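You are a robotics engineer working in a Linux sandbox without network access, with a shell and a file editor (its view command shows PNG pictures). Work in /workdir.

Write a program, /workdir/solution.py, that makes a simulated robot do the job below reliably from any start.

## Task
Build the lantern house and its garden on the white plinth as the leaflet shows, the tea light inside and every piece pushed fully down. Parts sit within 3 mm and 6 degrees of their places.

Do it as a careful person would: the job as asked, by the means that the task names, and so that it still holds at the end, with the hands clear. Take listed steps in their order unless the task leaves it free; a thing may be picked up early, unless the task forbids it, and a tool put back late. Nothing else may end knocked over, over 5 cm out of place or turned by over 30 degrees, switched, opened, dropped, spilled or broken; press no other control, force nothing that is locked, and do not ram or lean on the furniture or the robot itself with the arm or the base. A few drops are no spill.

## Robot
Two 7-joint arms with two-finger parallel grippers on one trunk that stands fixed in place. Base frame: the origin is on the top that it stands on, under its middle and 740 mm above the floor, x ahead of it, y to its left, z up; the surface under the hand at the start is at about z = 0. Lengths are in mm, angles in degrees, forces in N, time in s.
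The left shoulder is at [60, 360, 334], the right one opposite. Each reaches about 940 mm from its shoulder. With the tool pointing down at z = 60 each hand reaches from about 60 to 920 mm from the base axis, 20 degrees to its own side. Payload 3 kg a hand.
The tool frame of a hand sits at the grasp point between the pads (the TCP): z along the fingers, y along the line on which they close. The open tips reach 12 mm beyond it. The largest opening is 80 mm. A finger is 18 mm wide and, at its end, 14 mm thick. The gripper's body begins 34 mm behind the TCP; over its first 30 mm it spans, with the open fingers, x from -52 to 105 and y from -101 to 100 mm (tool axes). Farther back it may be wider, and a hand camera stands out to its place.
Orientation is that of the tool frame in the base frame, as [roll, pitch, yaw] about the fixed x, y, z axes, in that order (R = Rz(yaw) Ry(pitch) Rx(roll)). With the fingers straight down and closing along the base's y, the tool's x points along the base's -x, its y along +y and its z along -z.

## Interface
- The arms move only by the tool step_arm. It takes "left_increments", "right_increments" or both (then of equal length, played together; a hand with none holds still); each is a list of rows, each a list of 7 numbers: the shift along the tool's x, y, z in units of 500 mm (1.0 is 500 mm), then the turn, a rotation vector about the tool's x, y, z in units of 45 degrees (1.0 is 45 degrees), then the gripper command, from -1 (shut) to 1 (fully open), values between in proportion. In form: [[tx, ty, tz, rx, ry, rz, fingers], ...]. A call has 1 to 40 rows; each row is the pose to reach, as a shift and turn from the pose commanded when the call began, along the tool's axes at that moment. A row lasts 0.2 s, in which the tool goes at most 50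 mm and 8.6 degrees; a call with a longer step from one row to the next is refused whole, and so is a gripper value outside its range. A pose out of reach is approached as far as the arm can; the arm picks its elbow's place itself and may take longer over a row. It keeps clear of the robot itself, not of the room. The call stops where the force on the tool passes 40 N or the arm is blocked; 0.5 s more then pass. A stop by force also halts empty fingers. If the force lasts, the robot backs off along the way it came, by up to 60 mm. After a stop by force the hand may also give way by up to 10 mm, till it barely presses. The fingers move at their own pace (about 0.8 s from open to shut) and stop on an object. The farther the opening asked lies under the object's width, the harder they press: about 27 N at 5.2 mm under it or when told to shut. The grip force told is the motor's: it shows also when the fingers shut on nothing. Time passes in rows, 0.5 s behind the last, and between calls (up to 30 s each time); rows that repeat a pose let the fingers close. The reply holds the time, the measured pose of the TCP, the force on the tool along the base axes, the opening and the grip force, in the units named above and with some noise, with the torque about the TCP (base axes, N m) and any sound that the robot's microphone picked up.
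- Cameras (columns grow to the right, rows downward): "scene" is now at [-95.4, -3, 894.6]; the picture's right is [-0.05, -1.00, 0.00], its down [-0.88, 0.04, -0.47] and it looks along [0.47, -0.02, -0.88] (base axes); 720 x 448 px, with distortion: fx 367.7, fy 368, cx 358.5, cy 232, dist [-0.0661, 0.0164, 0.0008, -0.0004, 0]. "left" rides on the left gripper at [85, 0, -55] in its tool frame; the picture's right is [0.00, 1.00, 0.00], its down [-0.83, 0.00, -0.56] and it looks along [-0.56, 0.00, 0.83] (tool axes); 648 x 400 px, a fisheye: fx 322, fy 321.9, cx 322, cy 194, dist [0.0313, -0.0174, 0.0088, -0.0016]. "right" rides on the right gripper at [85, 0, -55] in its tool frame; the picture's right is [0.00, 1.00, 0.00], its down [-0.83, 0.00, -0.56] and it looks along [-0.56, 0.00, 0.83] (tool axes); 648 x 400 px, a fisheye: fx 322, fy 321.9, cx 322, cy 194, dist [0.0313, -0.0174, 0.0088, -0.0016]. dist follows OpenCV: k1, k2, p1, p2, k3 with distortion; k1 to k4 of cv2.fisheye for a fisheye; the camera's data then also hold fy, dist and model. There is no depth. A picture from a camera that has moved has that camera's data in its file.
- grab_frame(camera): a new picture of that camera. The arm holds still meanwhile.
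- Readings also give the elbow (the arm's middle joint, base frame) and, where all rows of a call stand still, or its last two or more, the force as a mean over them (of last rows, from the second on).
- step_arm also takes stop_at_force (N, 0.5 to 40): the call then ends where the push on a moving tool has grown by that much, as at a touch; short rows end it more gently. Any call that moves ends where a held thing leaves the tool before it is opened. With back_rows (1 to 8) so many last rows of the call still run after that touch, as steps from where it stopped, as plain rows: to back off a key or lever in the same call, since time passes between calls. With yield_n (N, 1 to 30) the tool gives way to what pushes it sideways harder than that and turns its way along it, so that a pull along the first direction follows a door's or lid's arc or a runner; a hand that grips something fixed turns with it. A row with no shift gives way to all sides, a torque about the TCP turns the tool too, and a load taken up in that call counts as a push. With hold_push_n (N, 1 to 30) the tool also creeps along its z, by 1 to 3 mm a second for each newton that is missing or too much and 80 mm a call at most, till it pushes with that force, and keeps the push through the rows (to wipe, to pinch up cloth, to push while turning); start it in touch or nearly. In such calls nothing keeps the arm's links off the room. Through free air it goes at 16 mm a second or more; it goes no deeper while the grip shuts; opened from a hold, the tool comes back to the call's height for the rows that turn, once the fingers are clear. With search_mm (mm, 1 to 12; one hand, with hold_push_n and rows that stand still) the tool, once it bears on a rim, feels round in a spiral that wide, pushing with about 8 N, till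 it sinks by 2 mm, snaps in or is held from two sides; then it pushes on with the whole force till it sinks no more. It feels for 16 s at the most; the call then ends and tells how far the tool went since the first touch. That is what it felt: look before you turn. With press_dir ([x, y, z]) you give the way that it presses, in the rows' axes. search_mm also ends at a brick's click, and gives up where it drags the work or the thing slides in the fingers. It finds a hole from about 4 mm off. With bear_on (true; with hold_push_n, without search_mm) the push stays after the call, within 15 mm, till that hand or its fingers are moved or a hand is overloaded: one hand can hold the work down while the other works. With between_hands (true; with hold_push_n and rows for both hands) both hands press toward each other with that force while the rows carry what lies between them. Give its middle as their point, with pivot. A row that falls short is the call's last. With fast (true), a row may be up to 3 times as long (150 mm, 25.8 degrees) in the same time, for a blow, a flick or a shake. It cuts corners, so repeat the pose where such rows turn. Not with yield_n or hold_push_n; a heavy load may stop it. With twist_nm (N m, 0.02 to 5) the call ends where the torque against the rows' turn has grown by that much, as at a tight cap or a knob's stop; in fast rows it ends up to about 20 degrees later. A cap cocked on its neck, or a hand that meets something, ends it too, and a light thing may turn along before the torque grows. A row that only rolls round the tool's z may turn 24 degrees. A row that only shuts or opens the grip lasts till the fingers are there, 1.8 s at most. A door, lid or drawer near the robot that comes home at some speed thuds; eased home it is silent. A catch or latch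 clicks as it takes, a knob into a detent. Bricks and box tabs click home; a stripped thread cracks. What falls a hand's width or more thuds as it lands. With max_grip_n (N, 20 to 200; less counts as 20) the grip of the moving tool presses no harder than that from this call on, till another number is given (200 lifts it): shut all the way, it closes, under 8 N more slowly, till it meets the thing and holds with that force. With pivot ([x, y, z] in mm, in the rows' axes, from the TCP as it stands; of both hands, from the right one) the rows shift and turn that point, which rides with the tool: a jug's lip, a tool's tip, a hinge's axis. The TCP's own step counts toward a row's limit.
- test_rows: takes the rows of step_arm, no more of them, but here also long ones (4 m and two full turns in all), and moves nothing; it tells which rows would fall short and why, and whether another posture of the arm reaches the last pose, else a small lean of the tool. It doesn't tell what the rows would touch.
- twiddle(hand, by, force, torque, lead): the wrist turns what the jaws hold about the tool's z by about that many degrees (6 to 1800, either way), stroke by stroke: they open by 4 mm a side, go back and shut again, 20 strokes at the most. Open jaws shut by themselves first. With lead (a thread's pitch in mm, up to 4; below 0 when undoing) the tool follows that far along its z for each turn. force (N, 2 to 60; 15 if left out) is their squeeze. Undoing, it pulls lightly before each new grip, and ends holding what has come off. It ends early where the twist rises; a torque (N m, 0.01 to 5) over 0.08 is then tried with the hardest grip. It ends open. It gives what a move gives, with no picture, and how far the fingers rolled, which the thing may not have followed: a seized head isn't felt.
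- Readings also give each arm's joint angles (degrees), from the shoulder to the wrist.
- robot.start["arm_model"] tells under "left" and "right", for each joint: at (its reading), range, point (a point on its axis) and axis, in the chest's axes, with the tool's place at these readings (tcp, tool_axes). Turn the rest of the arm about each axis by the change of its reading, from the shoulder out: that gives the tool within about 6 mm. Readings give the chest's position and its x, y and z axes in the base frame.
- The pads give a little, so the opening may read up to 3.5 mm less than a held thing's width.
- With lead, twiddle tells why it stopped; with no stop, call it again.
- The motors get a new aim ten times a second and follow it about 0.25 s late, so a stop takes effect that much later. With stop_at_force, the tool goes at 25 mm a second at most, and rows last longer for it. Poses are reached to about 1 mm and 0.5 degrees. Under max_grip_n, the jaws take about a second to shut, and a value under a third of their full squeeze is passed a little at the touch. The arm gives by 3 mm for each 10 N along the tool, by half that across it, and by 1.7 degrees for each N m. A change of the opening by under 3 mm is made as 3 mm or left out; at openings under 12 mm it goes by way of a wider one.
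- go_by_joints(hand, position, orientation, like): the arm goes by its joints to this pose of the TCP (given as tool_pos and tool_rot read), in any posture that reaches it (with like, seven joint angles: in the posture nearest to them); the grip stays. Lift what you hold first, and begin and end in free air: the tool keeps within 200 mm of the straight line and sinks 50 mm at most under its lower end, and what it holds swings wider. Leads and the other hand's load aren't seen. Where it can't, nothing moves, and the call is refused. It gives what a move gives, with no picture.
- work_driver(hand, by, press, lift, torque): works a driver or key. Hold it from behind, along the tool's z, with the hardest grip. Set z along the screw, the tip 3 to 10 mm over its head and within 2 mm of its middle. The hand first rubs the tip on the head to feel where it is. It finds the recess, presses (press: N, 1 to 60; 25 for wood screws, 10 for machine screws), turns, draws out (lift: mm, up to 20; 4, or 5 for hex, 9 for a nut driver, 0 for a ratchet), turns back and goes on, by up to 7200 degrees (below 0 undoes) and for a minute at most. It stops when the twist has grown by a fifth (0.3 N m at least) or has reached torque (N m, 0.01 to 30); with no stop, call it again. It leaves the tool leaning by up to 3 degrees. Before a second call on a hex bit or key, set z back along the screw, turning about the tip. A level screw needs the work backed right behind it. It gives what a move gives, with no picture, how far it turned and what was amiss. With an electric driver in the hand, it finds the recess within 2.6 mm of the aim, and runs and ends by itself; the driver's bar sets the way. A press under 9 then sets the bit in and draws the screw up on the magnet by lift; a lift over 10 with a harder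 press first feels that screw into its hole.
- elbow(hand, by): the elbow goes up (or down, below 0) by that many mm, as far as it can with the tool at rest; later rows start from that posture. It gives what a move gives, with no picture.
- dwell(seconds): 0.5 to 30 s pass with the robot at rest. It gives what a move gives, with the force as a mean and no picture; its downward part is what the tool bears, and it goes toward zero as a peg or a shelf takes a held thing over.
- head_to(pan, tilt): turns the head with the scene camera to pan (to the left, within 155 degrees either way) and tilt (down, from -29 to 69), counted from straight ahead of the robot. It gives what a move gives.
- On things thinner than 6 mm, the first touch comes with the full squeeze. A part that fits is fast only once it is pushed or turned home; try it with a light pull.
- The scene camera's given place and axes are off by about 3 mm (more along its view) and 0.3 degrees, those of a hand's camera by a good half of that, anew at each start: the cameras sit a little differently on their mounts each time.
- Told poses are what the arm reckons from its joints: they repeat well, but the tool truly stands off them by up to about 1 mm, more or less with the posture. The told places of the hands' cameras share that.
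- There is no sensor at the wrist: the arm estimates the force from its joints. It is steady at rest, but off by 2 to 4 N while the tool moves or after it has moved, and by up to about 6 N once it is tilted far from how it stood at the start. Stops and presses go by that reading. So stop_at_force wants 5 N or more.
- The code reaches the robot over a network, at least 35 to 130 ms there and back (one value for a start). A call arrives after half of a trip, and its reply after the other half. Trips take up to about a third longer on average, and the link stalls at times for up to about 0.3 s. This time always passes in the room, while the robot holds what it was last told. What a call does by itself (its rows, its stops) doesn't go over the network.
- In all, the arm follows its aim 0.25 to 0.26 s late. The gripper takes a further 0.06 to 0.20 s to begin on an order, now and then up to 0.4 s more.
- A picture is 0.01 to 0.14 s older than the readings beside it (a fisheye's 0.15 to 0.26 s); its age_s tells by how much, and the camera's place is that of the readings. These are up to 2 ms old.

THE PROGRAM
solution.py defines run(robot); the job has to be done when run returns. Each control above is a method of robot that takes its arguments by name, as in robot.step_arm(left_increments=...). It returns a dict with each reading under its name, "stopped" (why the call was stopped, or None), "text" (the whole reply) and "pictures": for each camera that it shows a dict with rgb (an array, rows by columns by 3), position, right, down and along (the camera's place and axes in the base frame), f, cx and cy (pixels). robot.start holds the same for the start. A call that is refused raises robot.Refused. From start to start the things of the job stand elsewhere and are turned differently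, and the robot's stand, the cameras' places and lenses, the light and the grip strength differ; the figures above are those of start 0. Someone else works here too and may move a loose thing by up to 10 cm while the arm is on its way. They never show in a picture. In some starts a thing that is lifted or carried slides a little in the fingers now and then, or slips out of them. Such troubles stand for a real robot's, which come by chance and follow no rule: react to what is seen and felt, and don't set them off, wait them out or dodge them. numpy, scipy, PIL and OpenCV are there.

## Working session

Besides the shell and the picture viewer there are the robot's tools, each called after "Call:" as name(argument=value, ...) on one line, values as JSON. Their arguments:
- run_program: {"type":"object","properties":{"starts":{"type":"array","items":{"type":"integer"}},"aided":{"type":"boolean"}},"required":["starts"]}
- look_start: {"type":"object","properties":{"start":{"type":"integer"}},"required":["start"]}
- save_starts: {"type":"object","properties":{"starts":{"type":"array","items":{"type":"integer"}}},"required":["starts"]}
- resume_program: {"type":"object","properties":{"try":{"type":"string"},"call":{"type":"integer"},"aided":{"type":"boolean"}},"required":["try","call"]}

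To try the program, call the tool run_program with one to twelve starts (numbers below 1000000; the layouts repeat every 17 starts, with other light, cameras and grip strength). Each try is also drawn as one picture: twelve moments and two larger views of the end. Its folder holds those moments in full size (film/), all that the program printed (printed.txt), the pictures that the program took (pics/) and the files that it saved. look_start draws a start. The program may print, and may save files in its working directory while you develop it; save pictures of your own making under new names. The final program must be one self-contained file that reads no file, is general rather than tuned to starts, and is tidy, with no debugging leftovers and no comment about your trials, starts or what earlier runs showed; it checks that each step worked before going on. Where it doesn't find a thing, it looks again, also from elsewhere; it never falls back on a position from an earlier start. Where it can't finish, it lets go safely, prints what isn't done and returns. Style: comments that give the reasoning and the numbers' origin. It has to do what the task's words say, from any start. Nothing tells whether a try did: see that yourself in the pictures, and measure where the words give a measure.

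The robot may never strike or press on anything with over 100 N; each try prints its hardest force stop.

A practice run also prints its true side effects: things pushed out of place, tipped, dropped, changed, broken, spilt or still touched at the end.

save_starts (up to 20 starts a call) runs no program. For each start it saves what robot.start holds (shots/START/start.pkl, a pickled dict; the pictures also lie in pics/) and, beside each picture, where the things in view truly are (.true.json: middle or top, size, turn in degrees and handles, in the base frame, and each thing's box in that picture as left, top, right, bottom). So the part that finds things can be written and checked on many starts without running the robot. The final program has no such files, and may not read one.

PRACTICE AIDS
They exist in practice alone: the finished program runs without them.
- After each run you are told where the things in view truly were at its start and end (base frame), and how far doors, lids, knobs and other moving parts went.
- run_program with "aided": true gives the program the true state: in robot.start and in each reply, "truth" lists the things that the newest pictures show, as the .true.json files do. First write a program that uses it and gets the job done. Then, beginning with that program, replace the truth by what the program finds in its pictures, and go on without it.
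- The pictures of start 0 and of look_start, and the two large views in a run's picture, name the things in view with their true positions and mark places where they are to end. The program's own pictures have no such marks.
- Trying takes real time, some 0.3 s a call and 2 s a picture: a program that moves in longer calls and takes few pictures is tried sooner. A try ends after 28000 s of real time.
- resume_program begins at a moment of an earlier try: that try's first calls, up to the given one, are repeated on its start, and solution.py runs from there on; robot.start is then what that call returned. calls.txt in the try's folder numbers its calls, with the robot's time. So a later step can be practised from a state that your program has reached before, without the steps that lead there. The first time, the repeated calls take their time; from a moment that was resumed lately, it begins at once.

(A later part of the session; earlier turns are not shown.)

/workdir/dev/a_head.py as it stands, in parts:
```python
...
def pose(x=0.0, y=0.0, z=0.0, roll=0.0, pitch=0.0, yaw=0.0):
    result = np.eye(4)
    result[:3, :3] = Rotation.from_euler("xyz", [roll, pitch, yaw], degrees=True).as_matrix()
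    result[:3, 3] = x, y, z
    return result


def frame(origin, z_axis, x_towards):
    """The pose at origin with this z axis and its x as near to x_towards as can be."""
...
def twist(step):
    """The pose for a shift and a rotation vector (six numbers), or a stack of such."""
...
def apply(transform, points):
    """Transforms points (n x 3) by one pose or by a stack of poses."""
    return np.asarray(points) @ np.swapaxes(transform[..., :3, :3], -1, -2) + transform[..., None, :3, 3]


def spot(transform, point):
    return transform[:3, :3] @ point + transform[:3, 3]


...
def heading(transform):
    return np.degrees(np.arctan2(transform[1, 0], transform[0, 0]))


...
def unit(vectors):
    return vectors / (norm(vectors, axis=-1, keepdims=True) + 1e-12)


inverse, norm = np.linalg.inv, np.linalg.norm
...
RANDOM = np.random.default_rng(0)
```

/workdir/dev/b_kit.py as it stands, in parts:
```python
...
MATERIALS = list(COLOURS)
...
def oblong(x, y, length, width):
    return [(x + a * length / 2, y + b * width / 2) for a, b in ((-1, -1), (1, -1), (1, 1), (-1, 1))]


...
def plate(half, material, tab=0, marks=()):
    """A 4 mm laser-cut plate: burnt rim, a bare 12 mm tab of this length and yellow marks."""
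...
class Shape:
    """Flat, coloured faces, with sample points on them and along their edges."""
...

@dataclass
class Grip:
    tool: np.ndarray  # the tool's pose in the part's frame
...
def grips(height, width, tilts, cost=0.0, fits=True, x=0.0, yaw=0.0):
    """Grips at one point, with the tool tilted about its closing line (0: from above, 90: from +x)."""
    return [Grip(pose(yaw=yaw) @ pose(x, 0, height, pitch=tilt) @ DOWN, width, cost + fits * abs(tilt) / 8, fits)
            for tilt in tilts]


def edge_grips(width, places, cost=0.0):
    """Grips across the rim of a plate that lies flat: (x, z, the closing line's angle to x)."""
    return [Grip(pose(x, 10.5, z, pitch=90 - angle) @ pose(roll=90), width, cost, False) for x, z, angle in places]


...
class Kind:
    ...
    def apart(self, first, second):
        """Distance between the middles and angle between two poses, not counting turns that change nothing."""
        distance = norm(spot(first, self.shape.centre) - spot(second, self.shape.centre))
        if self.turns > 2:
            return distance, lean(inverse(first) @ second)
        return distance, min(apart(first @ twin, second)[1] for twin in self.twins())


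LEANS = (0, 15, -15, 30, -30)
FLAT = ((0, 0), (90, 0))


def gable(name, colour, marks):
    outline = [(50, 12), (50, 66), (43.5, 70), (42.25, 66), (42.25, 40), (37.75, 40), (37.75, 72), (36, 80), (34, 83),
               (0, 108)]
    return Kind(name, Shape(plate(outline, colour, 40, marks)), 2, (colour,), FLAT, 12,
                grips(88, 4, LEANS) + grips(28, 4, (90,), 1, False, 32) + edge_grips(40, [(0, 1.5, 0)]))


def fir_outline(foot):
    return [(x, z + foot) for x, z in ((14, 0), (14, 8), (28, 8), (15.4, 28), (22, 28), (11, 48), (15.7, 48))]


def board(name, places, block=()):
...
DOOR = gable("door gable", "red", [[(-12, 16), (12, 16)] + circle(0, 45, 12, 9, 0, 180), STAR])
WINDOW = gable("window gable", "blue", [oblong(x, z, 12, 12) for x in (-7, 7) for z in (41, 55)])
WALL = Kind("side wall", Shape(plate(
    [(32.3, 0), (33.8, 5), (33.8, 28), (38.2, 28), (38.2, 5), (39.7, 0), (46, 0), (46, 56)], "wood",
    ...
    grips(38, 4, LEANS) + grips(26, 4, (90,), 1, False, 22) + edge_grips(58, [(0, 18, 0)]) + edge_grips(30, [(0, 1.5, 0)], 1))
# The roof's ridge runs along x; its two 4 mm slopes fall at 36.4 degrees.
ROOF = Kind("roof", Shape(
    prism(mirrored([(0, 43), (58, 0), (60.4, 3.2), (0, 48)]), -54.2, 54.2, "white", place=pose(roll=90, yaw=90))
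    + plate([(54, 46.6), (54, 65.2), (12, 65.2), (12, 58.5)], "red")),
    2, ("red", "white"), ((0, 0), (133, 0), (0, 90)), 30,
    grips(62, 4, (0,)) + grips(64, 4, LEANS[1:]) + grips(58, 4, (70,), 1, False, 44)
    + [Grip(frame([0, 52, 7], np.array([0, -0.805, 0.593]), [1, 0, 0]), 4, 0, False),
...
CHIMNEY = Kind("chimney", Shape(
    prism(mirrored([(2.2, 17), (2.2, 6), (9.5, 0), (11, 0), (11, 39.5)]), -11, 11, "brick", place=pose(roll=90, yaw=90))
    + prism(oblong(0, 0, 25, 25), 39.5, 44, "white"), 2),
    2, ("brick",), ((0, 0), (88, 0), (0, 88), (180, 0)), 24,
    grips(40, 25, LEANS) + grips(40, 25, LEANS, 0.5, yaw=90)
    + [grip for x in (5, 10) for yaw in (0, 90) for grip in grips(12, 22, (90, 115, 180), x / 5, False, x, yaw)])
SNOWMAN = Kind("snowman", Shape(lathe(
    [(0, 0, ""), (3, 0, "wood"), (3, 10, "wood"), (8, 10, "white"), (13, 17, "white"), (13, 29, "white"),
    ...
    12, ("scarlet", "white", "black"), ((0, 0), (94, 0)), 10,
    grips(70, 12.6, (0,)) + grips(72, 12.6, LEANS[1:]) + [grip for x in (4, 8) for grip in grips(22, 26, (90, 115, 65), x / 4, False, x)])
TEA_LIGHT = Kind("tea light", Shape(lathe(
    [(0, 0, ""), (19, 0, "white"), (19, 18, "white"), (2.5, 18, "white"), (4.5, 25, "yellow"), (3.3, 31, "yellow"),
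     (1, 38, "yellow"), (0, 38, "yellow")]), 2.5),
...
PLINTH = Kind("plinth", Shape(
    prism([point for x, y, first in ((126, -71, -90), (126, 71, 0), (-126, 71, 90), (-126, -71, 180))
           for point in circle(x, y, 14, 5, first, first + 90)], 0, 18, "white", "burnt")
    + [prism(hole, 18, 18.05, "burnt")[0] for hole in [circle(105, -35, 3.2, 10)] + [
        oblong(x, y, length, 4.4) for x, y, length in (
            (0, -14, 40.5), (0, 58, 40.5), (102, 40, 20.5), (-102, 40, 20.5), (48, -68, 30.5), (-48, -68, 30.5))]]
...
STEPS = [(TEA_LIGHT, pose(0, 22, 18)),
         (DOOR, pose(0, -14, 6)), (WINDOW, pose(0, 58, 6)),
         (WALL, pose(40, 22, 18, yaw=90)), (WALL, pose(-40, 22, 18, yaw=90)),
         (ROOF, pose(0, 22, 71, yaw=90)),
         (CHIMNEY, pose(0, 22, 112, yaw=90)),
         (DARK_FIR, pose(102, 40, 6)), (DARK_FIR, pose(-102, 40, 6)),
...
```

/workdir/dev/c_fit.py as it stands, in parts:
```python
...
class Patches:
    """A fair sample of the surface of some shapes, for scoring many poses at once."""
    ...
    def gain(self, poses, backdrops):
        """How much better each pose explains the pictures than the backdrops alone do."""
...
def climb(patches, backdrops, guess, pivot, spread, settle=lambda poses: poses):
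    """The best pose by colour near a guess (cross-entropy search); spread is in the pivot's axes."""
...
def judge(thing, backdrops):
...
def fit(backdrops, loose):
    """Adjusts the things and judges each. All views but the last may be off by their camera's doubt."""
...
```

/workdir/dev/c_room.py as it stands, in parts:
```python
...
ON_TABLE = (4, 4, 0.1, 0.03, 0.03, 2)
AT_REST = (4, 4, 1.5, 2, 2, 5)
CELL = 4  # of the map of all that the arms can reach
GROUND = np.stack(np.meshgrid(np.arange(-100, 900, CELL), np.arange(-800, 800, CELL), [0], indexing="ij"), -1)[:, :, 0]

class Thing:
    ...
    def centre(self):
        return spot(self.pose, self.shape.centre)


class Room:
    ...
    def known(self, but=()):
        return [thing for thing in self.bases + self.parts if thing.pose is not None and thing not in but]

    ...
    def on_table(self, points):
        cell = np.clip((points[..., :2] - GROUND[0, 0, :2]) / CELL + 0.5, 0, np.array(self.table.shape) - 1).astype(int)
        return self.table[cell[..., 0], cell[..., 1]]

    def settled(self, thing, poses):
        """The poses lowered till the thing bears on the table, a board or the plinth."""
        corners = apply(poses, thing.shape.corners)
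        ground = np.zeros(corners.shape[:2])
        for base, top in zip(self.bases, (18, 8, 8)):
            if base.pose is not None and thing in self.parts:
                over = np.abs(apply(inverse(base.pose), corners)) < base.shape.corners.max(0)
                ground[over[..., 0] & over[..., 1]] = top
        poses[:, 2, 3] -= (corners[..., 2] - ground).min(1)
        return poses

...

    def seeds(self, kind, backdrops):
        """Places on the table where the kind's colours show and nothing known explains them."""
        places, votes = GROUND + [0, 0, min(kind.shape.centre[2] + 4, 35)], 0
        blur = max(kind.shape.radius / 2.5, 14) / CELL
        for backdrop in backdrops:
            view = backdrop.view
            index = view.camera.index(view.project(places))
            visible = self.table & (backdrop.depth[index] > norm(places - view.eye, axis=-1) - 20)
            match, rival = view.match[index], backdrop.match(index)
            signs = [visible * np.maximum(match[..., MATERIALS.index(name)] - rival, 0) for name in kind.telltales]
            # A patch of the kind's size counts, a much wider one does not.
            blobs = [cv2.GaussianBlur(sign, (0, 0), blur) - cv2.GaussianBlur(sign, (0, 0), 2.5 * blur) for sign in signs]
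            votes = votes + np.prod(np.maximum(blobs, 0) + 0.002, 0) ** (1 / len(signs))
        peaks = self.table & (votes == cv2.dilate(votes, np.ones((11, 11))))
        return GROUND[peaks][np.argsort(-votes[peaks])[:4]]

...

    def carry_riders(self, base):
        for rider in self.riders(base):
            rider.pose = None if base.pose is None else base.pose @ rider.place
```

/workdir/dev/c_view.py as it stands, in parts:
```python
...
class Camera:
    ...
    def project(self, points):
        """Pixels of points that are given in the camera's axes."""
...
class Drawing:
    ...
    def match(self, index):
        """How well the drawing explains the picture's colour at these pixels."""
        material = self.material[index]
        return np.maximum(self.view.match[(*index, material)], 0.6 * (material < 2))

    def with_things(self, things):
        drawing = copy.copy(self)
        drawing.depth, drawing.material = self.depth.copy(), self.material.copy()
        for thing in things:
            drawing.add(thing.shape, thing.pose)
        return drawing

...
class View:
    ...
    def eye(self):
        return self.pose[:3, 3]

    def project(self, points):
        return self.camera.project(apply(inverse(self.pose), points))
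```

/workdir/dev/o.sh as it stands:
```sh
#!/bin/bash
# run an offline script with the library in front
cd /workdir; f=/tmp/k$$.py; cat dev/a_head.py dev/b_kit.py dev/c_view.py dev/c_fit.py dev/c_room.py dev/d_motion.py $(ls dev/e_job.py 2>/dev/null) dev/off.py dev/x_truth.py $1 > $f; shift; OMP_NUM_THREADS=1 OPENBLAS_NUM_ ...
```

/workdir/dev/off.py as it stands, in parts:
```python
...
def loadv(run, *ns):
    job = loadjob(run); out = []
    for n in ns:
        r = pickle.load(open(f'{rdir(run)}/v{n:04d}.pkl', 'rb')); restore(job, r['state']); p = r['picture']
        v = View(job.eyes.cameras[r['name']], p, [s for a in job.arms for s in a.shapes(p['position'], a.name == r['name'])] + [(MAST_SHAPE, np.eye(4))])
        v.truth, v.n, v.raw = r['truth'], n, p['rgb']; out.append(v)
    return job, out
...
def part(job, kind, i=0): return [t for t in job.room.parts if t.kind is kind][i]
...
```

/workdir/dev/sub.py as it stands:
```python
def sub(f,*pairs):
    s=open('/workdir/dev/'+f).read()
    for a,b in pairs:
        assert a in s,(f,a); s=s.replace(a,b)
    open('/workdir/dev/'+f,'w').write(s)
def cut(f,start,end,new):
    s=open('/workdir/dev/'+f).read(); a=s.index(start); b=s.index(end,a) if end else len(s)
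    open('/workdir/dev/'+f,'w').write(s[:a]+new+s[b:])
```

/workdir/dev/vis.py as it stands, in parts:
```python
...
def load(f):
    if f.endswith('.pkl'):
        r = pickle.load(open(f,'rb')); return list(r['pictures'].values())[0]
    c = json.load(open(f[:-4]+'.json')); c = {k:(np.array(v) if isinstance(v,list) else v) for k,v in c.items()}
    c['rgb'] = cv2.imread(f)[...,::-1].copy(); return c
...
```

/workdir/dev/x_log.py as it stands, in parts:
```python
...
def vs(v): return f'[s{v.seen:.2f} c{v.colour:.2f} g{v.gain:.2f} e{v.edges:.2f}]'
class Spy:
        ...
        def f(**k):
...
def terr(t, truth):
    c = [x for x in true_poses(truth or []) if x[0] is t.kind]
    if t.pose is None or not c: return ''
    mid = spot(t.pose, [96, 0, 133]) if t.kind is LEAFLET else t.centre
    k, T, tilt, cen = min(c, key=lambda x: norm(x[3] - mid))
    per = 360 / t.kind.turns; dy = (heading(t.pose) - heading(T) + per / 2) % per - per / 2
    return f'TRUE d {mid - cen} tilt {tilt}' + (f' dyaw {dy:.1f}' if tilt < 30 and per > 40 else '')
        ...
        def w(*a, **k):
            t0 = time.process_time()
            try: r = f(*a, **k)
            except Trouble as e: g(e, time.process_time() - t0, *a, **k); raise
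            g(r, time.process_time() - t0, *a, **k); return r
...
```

View /tmp/a.png

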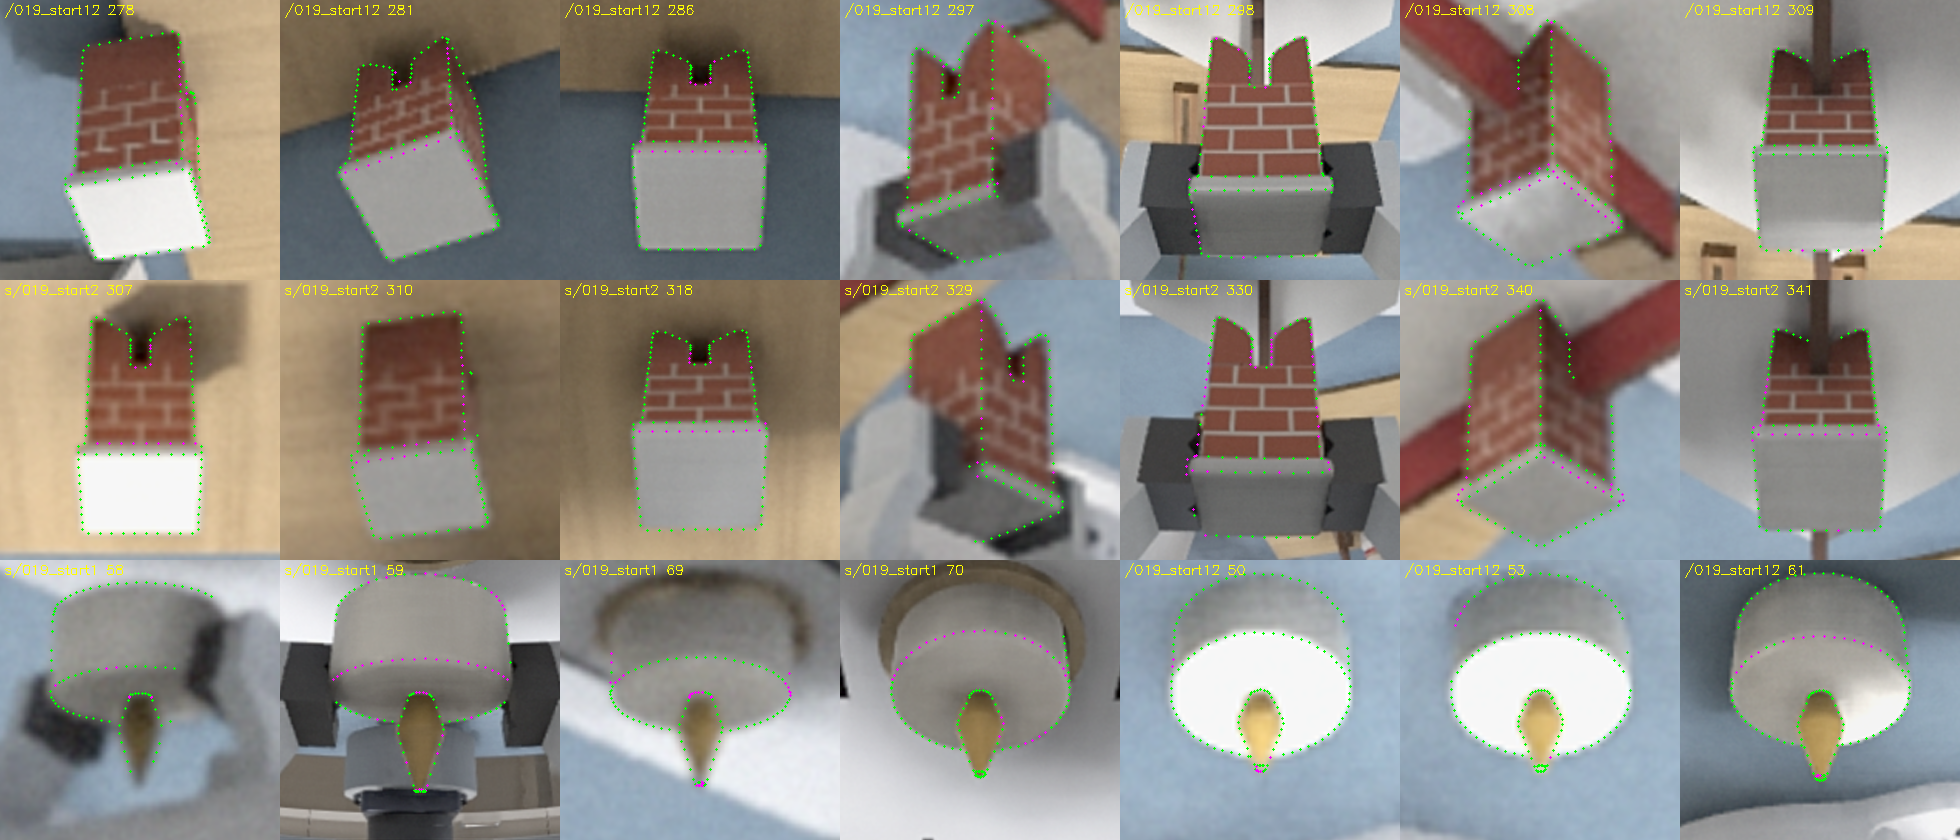

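```bash
cd /workdir; cp -r dev /tmp/dev_bak1; cat > /tmp/e.py <<'EOF'
from sub import *
sub('b_kit.py',('(2.2, 6), (9.5, 0), (11, 0), (11, 39.5)]','(2.2, 6.3), (9, 0), (11, 0), (11, 40)]'),('oblong(0, 0, 25, 25), 39.5, 44,','oblong(0, 0, 24.6, 24.6), 40, 43.6,'),
('''(19, 0, "white"), (19, 18, "white"), (2.5, 18, "white"), (4.5, 25, "yellow"), (3.3, 31, "yellow"),''','''(18.9, 0, "white"), (18.9, 18, "white"), (2.3, 18, "white"), (4.7, 25, "yellow"), (3, 31, "yellow"),'''))
cut('b_kit.py','def edge_grips(','@dataclass\nclass Kind','''def rim_grips(width, places, cost=0.0):
    """Grips across the rim of a plate that lies flat, or nearly: (x, z, the closing line's angle to x)."""
    # The tips, 12 mm past the TCP and 18 mm wide, end just short of the plate's underside.
    return [Grip(pose(x, -1.5, z, pitch=90 - angle) @ pose(roll=90) @ pose(pitch=tilt) @ pose(z=abs(tilt) / 8 - 12),
                 width, cost + abs(tilt) / 10, False) for x, z, angle in places for tilt in (0, 25, -25)]


def face_grips(shape):
    """Grips on a plate's faces from all round its right half, for one that leans on something."""
    found, points = [], shape.dense - shape.centre
    for angle in range(0, 181, 30):
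        across, _, along = apply(pose(pitch=-angle), points).T
        x, _, z = shape.centre + pose(pitch=angle)[:3, 2] * (along[np.abs(across) < 3].max() - 6)
        found += grips(z, 4, (angle - 30, angle, angle + 30), 1, False, x)
    # The gripper's body, 44 mm wide, begins 34 mm behind the TCP.
    behind = [apply(inverse(grip.tool), shape.dense) for grip in found]
    return [grip for grip, local in zip(found, behind) if local[:, 2].min() > -31]


''')
cut('b_kit.py','LEANS = ','def fir_outline','''LEANS = (0, 15, -15, 30, -30)


def flat_part(name, faces, telltale, entry, own_grips):
    shape = Shape(faces)
    return Kind(name, shape, 2, (telltale,), ((0, 0), (90, 0)), entry, own_grips + face_grips(shape))


def gable(name, colour, marks):
    outline = [(50, 12), (50, 66), (43.5, 70), (42.25, 66), (42.25, 40), (37.75, 40), (37.75, 72), (36, 80), (34, 83),
               (0, 108)]
    return flat_part(name, plate(outline, colour, 40, marks), colour, 12, grips(88, 4, LEANS) + rim_grips(40, [(0, 1, 0)]))


''')
cut('b_kit.py','WALL = Kind(',"# The roof's ridge",'''WALL = flat_part("side wall", plate(
    [(32.3, 0), (33.8, 5), (33.8, 28), (38.2, 28), (38.2, 5), (39.7, 0), (46, 0), (46, 56)], "wood",
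    marks=[oblong(x, z, 9, 9) for x in (-20.5, -9.5, 9.5, 20.5) for z in (25.8, 36.8)]),
    "yellow", 68, grips(52, 4, LEANS) + rim_grips(56, [(24, 28, 90), (32, 28, 90), (40, 28, 90)]))
DARK_FIR = flat_part("dark fir half", plate(
    fir_outline(12) + [(6.9, 78), (3.3, 78), (2.25, 74), (2.25, 46)], "dark green", 20),
    "dark green", 12, grips(56, 4, LEANS) + rim_grips(28, [(0, 8.5, 0)]) + rim_grips(56, [(0, 21, 0)], 1)
    + rim_grips(44, [(0, 43, 0)], 3))
# With its pads on the faces the hand would lie across the house, so this one goes in held by its top branches.
PALE_FIR = flat_part("pale fir half", plate(
    [(2.25, 34), (2.25, 4), (3.3, 0)] + fir_outline(0) + [(0, 80)], "pale green"),
    "pale green", 66, grips(52, 31.4, LEANS, yaw=90) + rim_grips(28, [(0, -3.5, 0)]) + rim_grips(56, [(0, 9, 0)], 1))
FENCE = flat_part("picket fence", plate(
    [(29, 12)] + [(x + dx, z) for x in (25.2, 12.6, 0)
                  for dx, z in ((3.8, 32), (3.8, 35.5), (0, 40), (-3.8, 35.5), (-3.8, 32))][1:-2], "brown", 30),
    "brown", 12, grips(38, 4, LEANS) + grips(32, 58, LEANS, 2, yaw=90) + rim_grips(58, [(0, 14, 0), (0, 22, 0)])
    + rim_grips(30, [(0, 1, 0)], 1))
''')
sub('b_kit.py',('''    grips(40, 25, LEANS) + grips(40, 25, LEANS, 0.5, yaw=90)
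''','''    grips(40, 25, LEANS) + grips(40, 25, LEANS, 0.5, yaw=90)
    + [grip for yaw in (0, 90) for grip in grips(42, 25, (45,), 1, True, 5, yaw)]
'''),
('''grips(72, 12.6, LEANS[1:]) + [grip for''','''grips(72, 12.6, LEANS[1:]) + grips(69, 12.6, (45,), 2, True, 6)
    + [grip for'''))

sub('c_room.py',('AT_REST = (4, 4, 1.5, 2, 2, 5)\n','AT_REST = (4, 4, 1.5, 2, 2, 5)\nASKEW = (4, 4, 4, 6, 6, 6)\n'))
cut('c_room.py','    def seeds(','    def carry_riders','''    def seeds(self, kind, backdrops, heights):
        """Places over the table where the kind's colours show and nothing known explains them, the likeliest first."""
        places, votes = GROUND[:, :, None] + np.outer(heights, [0, 0, 1]), 0
        blur = max(kind.shape.radius / 2.5, 14) / CELL
        for backdrop in backdrops:
            view = backdrop.view
            index = view.camera.index(view.project(places))
            visible = self.table[..., None] & (backdrop.depth[index] > norm(places - view.eye, axis=-1) - 20)
            rival = backdrop.match(index)
            signs = [visible * np.maximum(view.match[(*index, MATERIALS.index(name))] - rival, 0) for name in kind.telltales]
            # A patch of the kind's size counts, a much wider one does not.
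            blobs = [cv2.GaussianBlur(sign, (0, 0), blur) - cv2.GaussianBlur(sign, (0, 0), 2.5 * blur) for sign in signs]
            votes = votes + np.prod(np.maximum(blobs, 0) + 0.002, 0).reshape(visible.shape) ** (1 / len(signs))
        places, votes, seeds = places[self.table].reshape(-1, 3), votes[self.table].ravel(), []
        for _ in range(4):
            seeds.append(places[votes.argmax()])
            votes[norm(places[:, :2] - seeds[-1][:2], axis=1) < kind.shape.radius + 15] = 0
        return seeds

    def guesses(self, thing, patches, backdrops, at_rest):
        """The likeliest few, unlike each other, of many ways that the thing could lie round the seeds."""
        kind, count = thing.kind, 900 if at_rest else 6000
        steps, guesses = RANDOM.normal(size=(count, 6)) * (5 + kind.shape.radius / 7), []
        if at_rest:
            steps[:, 3:] = np.linspace([0, 0, -180], [0, 0, 180], count)
            rests = np.array([pose(roll=roll, pitch=pitch) for roll, pitch in kind.rests])[np.arange(count) % len(kind.rests)]
            seeds = zip(self.seeds(kind, backdrops, [min(kind.shape.centre[2] + 4, 25)]), (4, 2, 2, 1))
        else:
            steps[:, 3:] = Rotation.from_quat(RANDOM.normal(size=(count, 4))).as_rotvec(degrees=True)
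            rests, seeds = np.eye(4), zip(self.seeds(kind, backdrops, range(10, 140, 18)), (10, 2))
        for seed, share in seeds:
            poses, chosen = pose(*seed) @ twist(steps) @ rests @ pose(*-kind.shape.centre), []
            poses = self.settled(thing, poses, at_rest)
            gains = patches.gain(poses, backdrops) - ~self.on_table(poses[:, :3, 3])
            for i in np.argsort(-gains)[:60]:
                if len(chosen) < share and all(kind.apart(poses[i], other)[1] > 45 for other in chosen):
                    chosen.append(poses[i])
            guesses += chosen
        return guesses

    def locate(self, thing, views, anywhere=False):
        """Gives a thing the pose that fits the views best, near its last one or anywhere, and tells how well it fits."""
        riders, last, loose = self.riders(thing), thing.pose, thing in self.parts
        backdrops = self.backdrops(views, [thing] + riders)
        shapes = [(thing.shape, np.eye(4))] + [(rider.shape, rider.place) for rider in riders]
        patches, results = Patches(shapes, 450), []

        def consider(guess, spread=None, at_rest=True):
            if spread:
                guess = climb(patches, backdrops, guess, pose(*spot(guess, thing.shape.centre)), spread,
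                              lambda poses: self.settled(thing, poses, at_rest))
            thing.pose = guess
            self.carry_riders(thing)
            doubt = (AT_REST if at_rest else ASKEW) if loose else ON_TABLE
            verdict = fit([backdrop.with_things(riders) for backdrop in backdrops],
                          {thing: (pose(*thing.centre), doubt)})[thing]
            if any(twin.kind is thing.kind and norm(twin.centre - thing.centre) < 4 for twin in self.known([thing])):
                verdict.edges = 0
            results.append((verdict.merit + 10 * patches.gain(thing.pose, backdrops) / len(views), verdict, thing.pose))
            results.sort(key=lambda result: (not result[1].good, -result[0]))

        def unsure():
            return not results[0][1].good or results[0][1].edges < 0.75

        shift = 3 + thing.shape.radius / 15
        if last is not None:
            consider(last if loose else pose(*last[:2, 3], yaw=heading(last)))
            if unsure():
                consider(last, (5, 5, 0, 0, 0, 3), not loose)
        if anywhere:
            tilt = 12 * (thing.shape.radius < 45) + 4 * loose  # a part may lie over a board's edge
            for guess in self.guesses(thing, Patches(shapes, 160), backdrops, at_rest=True):
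                consider(guess, (shift, shift, 0, tilt, tilt, 12))
            if loose and len(views) > 1 and unsure():  # one that has fallen may lean on anything
                for guess in self.guesses(thing, Patches(shapes, 160), backdrops, at_rest=False):
                    consider(guess, (shift, shift, shift, 14, 14, 14), at_rest=False)
                for _, _, guess in results[:3]:
                    consider(guess, (3, 3, 3, 6, 6, 6), at_rest=False)
            if thing.kind in (PLINTH, CHIMNEY):  # these look much alike when turned
                consider(results[0][2] @ pose(yaw=180 / thing.kind.turns))
        self.results = results  # DEV
        _, verdict, thing.pose = results[0]
        if thing.kind.turns > 2:  # a round part that lies is gripped from its x side
            thing.pose = frame(thing.pose[:3, 3], thing.pose[:3, 2], [0.05, 0, 1])
        self.carry_riders(thing)
        return verdict

    def remeasure(self, thing, views):
        """Tells whether a thing is about where it was, and refines its pose if so."""
        last = thing.pose
        found = self.locate(thing, views).good
        thing.pose = thing.pose if found else last
        self.carry_riders(thing)
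        return found

''')
sub('c_room.py',('''    def settled(self, thing, poses):
        """The poses lowered till the thing bears on the table, a board or the plinth."""''','''    def settled(self, thing, poses, at_rest):
        """The poses raised out of the table, the boards and the plinth; at rest, also lowered onto them."""'''),
('poses[:, 2, 3] -= (corners[..., 2] - ground).min(1)','poses[:, 2, 3] -= (corners[..., 2] - ground).min(1, initial=np.inf if at_rest else 0)'))
EOF
PYTHONPATH=dev python3 /tmp/e.py; cat > /tmp/a.py <<'EOF'
import collections
S=collections.defaultdict(list)
for run in sorted(glob.glob('runs/019*'))+['runs/017_start8']:
    ns=[int(f[-8:-4]) for f in sorted(glob.glob(run+'/v*.pkl'))]
    ns=[n for n in ns if n>40 and pickle.load(open(f'{run}/v{n:04d}.pkl','rb'))['name']=='scene'][:11:5]
    if 'start6' in run or 'start8' in run: ns=ns[:1]
    for n in ns:
        job,V=loadv(run,n); room=job.room
        for t in room.known():
            if t.held or t.base is room.plinth: continue
            B=room.backdrops(V,[t]); v=judge(t,B); p=t.pose; t.pose=pose(*unit(RANDOM.normal(size=2))*45)@p; w=judge(t,B); t.pose=p
            if v.seen>.35: S[t.name].append([v.colour,v.edges,w.colour,w.edges])
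for k,v in S.items(): v=np.array(v); print(f'{k:20}',len(v),'true',np.percentile(v[:,0],[0,10,50]),np.percentile(v[:,1],[0,10,50]),'false',np.percentile(v[:,2],[50,90]),np.percentile(v[:,3],[50,90]))
EOF
dev/o.sh /tmp/a.py > /tmp/r0.txt & cat > /tmp/b.py <<'EOF'
for ns in ((107,110),(130,133),(113,116,119),(113,123,126)):
    job,V=loadv('019_start6',*ns); t=part(job,DOOR); t.pose=None; t0=time.time()
    v=job.room.locate(t,V,True); print(ns,vs(v),terr(t,V[-1].truth),np.array([r[0] for r in job.room.results[:6]]),round(time.time()-t0,1))
job,V=loadv('017_start8',543,546); t=part(job,ROOF); t.pose=None; v=job.room.locate(t,V,True); print(vs(v),terr(t,V[-1].truth),np.array([r[0] for r in job.room.results[:6]]))
print([(k.name,len(k.grips)) for k,_ in STEPS])
EOF
dev/o.sh /tmp/b.py; wait; cat /tmp/r0.txt
```

```text
(107, 110) [s0.96 c0.88 g0.81 e0.71] d [-0.28 -0.9  -0.31] tilt 45.9/45 [6.19 6.17 6.16 6.16 6.12 6.11] 8.6
(130, 133) [s0.94 c0.87 g0.81 e0.69] d [-0.13 -0.9  -0.33] tilt 45.7/45 [5.89 5.87 5.84 5.84 5.83 5.82] 8.4
(113, 116, 119) [s0.98 c0.79 g0.71 e0.82] d [-1.09 -1.69 -0.81] tilt 45.5/45 [5.62 5.6  5.57 5.56 5.56 5.51] 10.8
(113, 123, 126) [s0.81 c0.65 g0.53 e0.70] d [-15.67 -10.24  27.24] tilt 47.0/45 [4.11 4.09 3.97 3.89 3.6  3.52] 9.4
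[s1.00 c0.95 g0.68 e0.76] d [1.   0.8  1.64] tilt 0.3/0 yaw 0.2 [5.67 5.57 5.54 4.75 3.5  2.97]
[('tea light', 13), ('door gable', 29), ('window gable', 29), ('side wall', 35), ('side wall', 35), ('roof', 8), ('chimney', 24), ('dark fir half', 35), ('dark fir half', 35), ('pale fir half', 31), ('pale fir half', 31), ('picket fence', 40), ('picket fence', 40), ('snowman', 12)]
plinth               23 true [0.91 0.91 0.94] [0.96 0.97 0.98] false [0.63 0.67] [0.04 0.14]
house parts board    23 true [0.92 0.95 0.97] [0.71 0.75 0.81] false [0.66 0.81] [0.05 0.15]
garden parts board   23 true [0.96 0.96 0.97] [0.7  0.76 0.79] false [0.72 0.78] [0.04 0.29]
leaflet              23 true [0.89 0.9  0.92] [0.87 0.88 0.89] false [0.82 0.9 ] [0.14 0.31]
side wall            19 true [0.64 0.69 0.71] [0.82 0.84 0.89] false [0.6  0.62] [0.17 0.31]
door gable           9 true [0.68 0.69 0.7 ] [0.61 0.66 0.74] false [0.24 0.28] [0.14 0.19]
window gable         9 true [0.62 0.67 0.68] [0.66 0.67 0.72] false [0.25 0.29] [0.13 0.16]
dark fir half        35 true [0.38 0.43 0.49] [0.45 0.51 0.61] false [0.13 0.18] [0.08 0.19]
picket fence         40 true [0.59 0.63 0.69] [0.35 0.4  0.45] false [0.34 0.55] [0.06 0.29]
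pale fir half        46 true [0.62 0.68 0.7 ] [0.42 0.44 0.5 ] false [0.03 0.17] [0.06 0.2 ]
roof                 14 true [0.79 0.79 0.81] [0.77 0.79 0.82] false [0.43 0.46] [0.05 0.14]
snowman              23 true [0.3  0.34 0.45] [0.44 0.62 0.78] false [0.01 0.12] [0.07 0.2 ]
chimney              17 true [0.74 0.76 0.8 ] [0.72 0.77 0.86] false [0.02 0.05] [0.03 0.17]
tea light            5 true [0.38 0.44 0.64] [0.67 0.69 0.82] false [0.01 0.03] [0.03 0.14]
```

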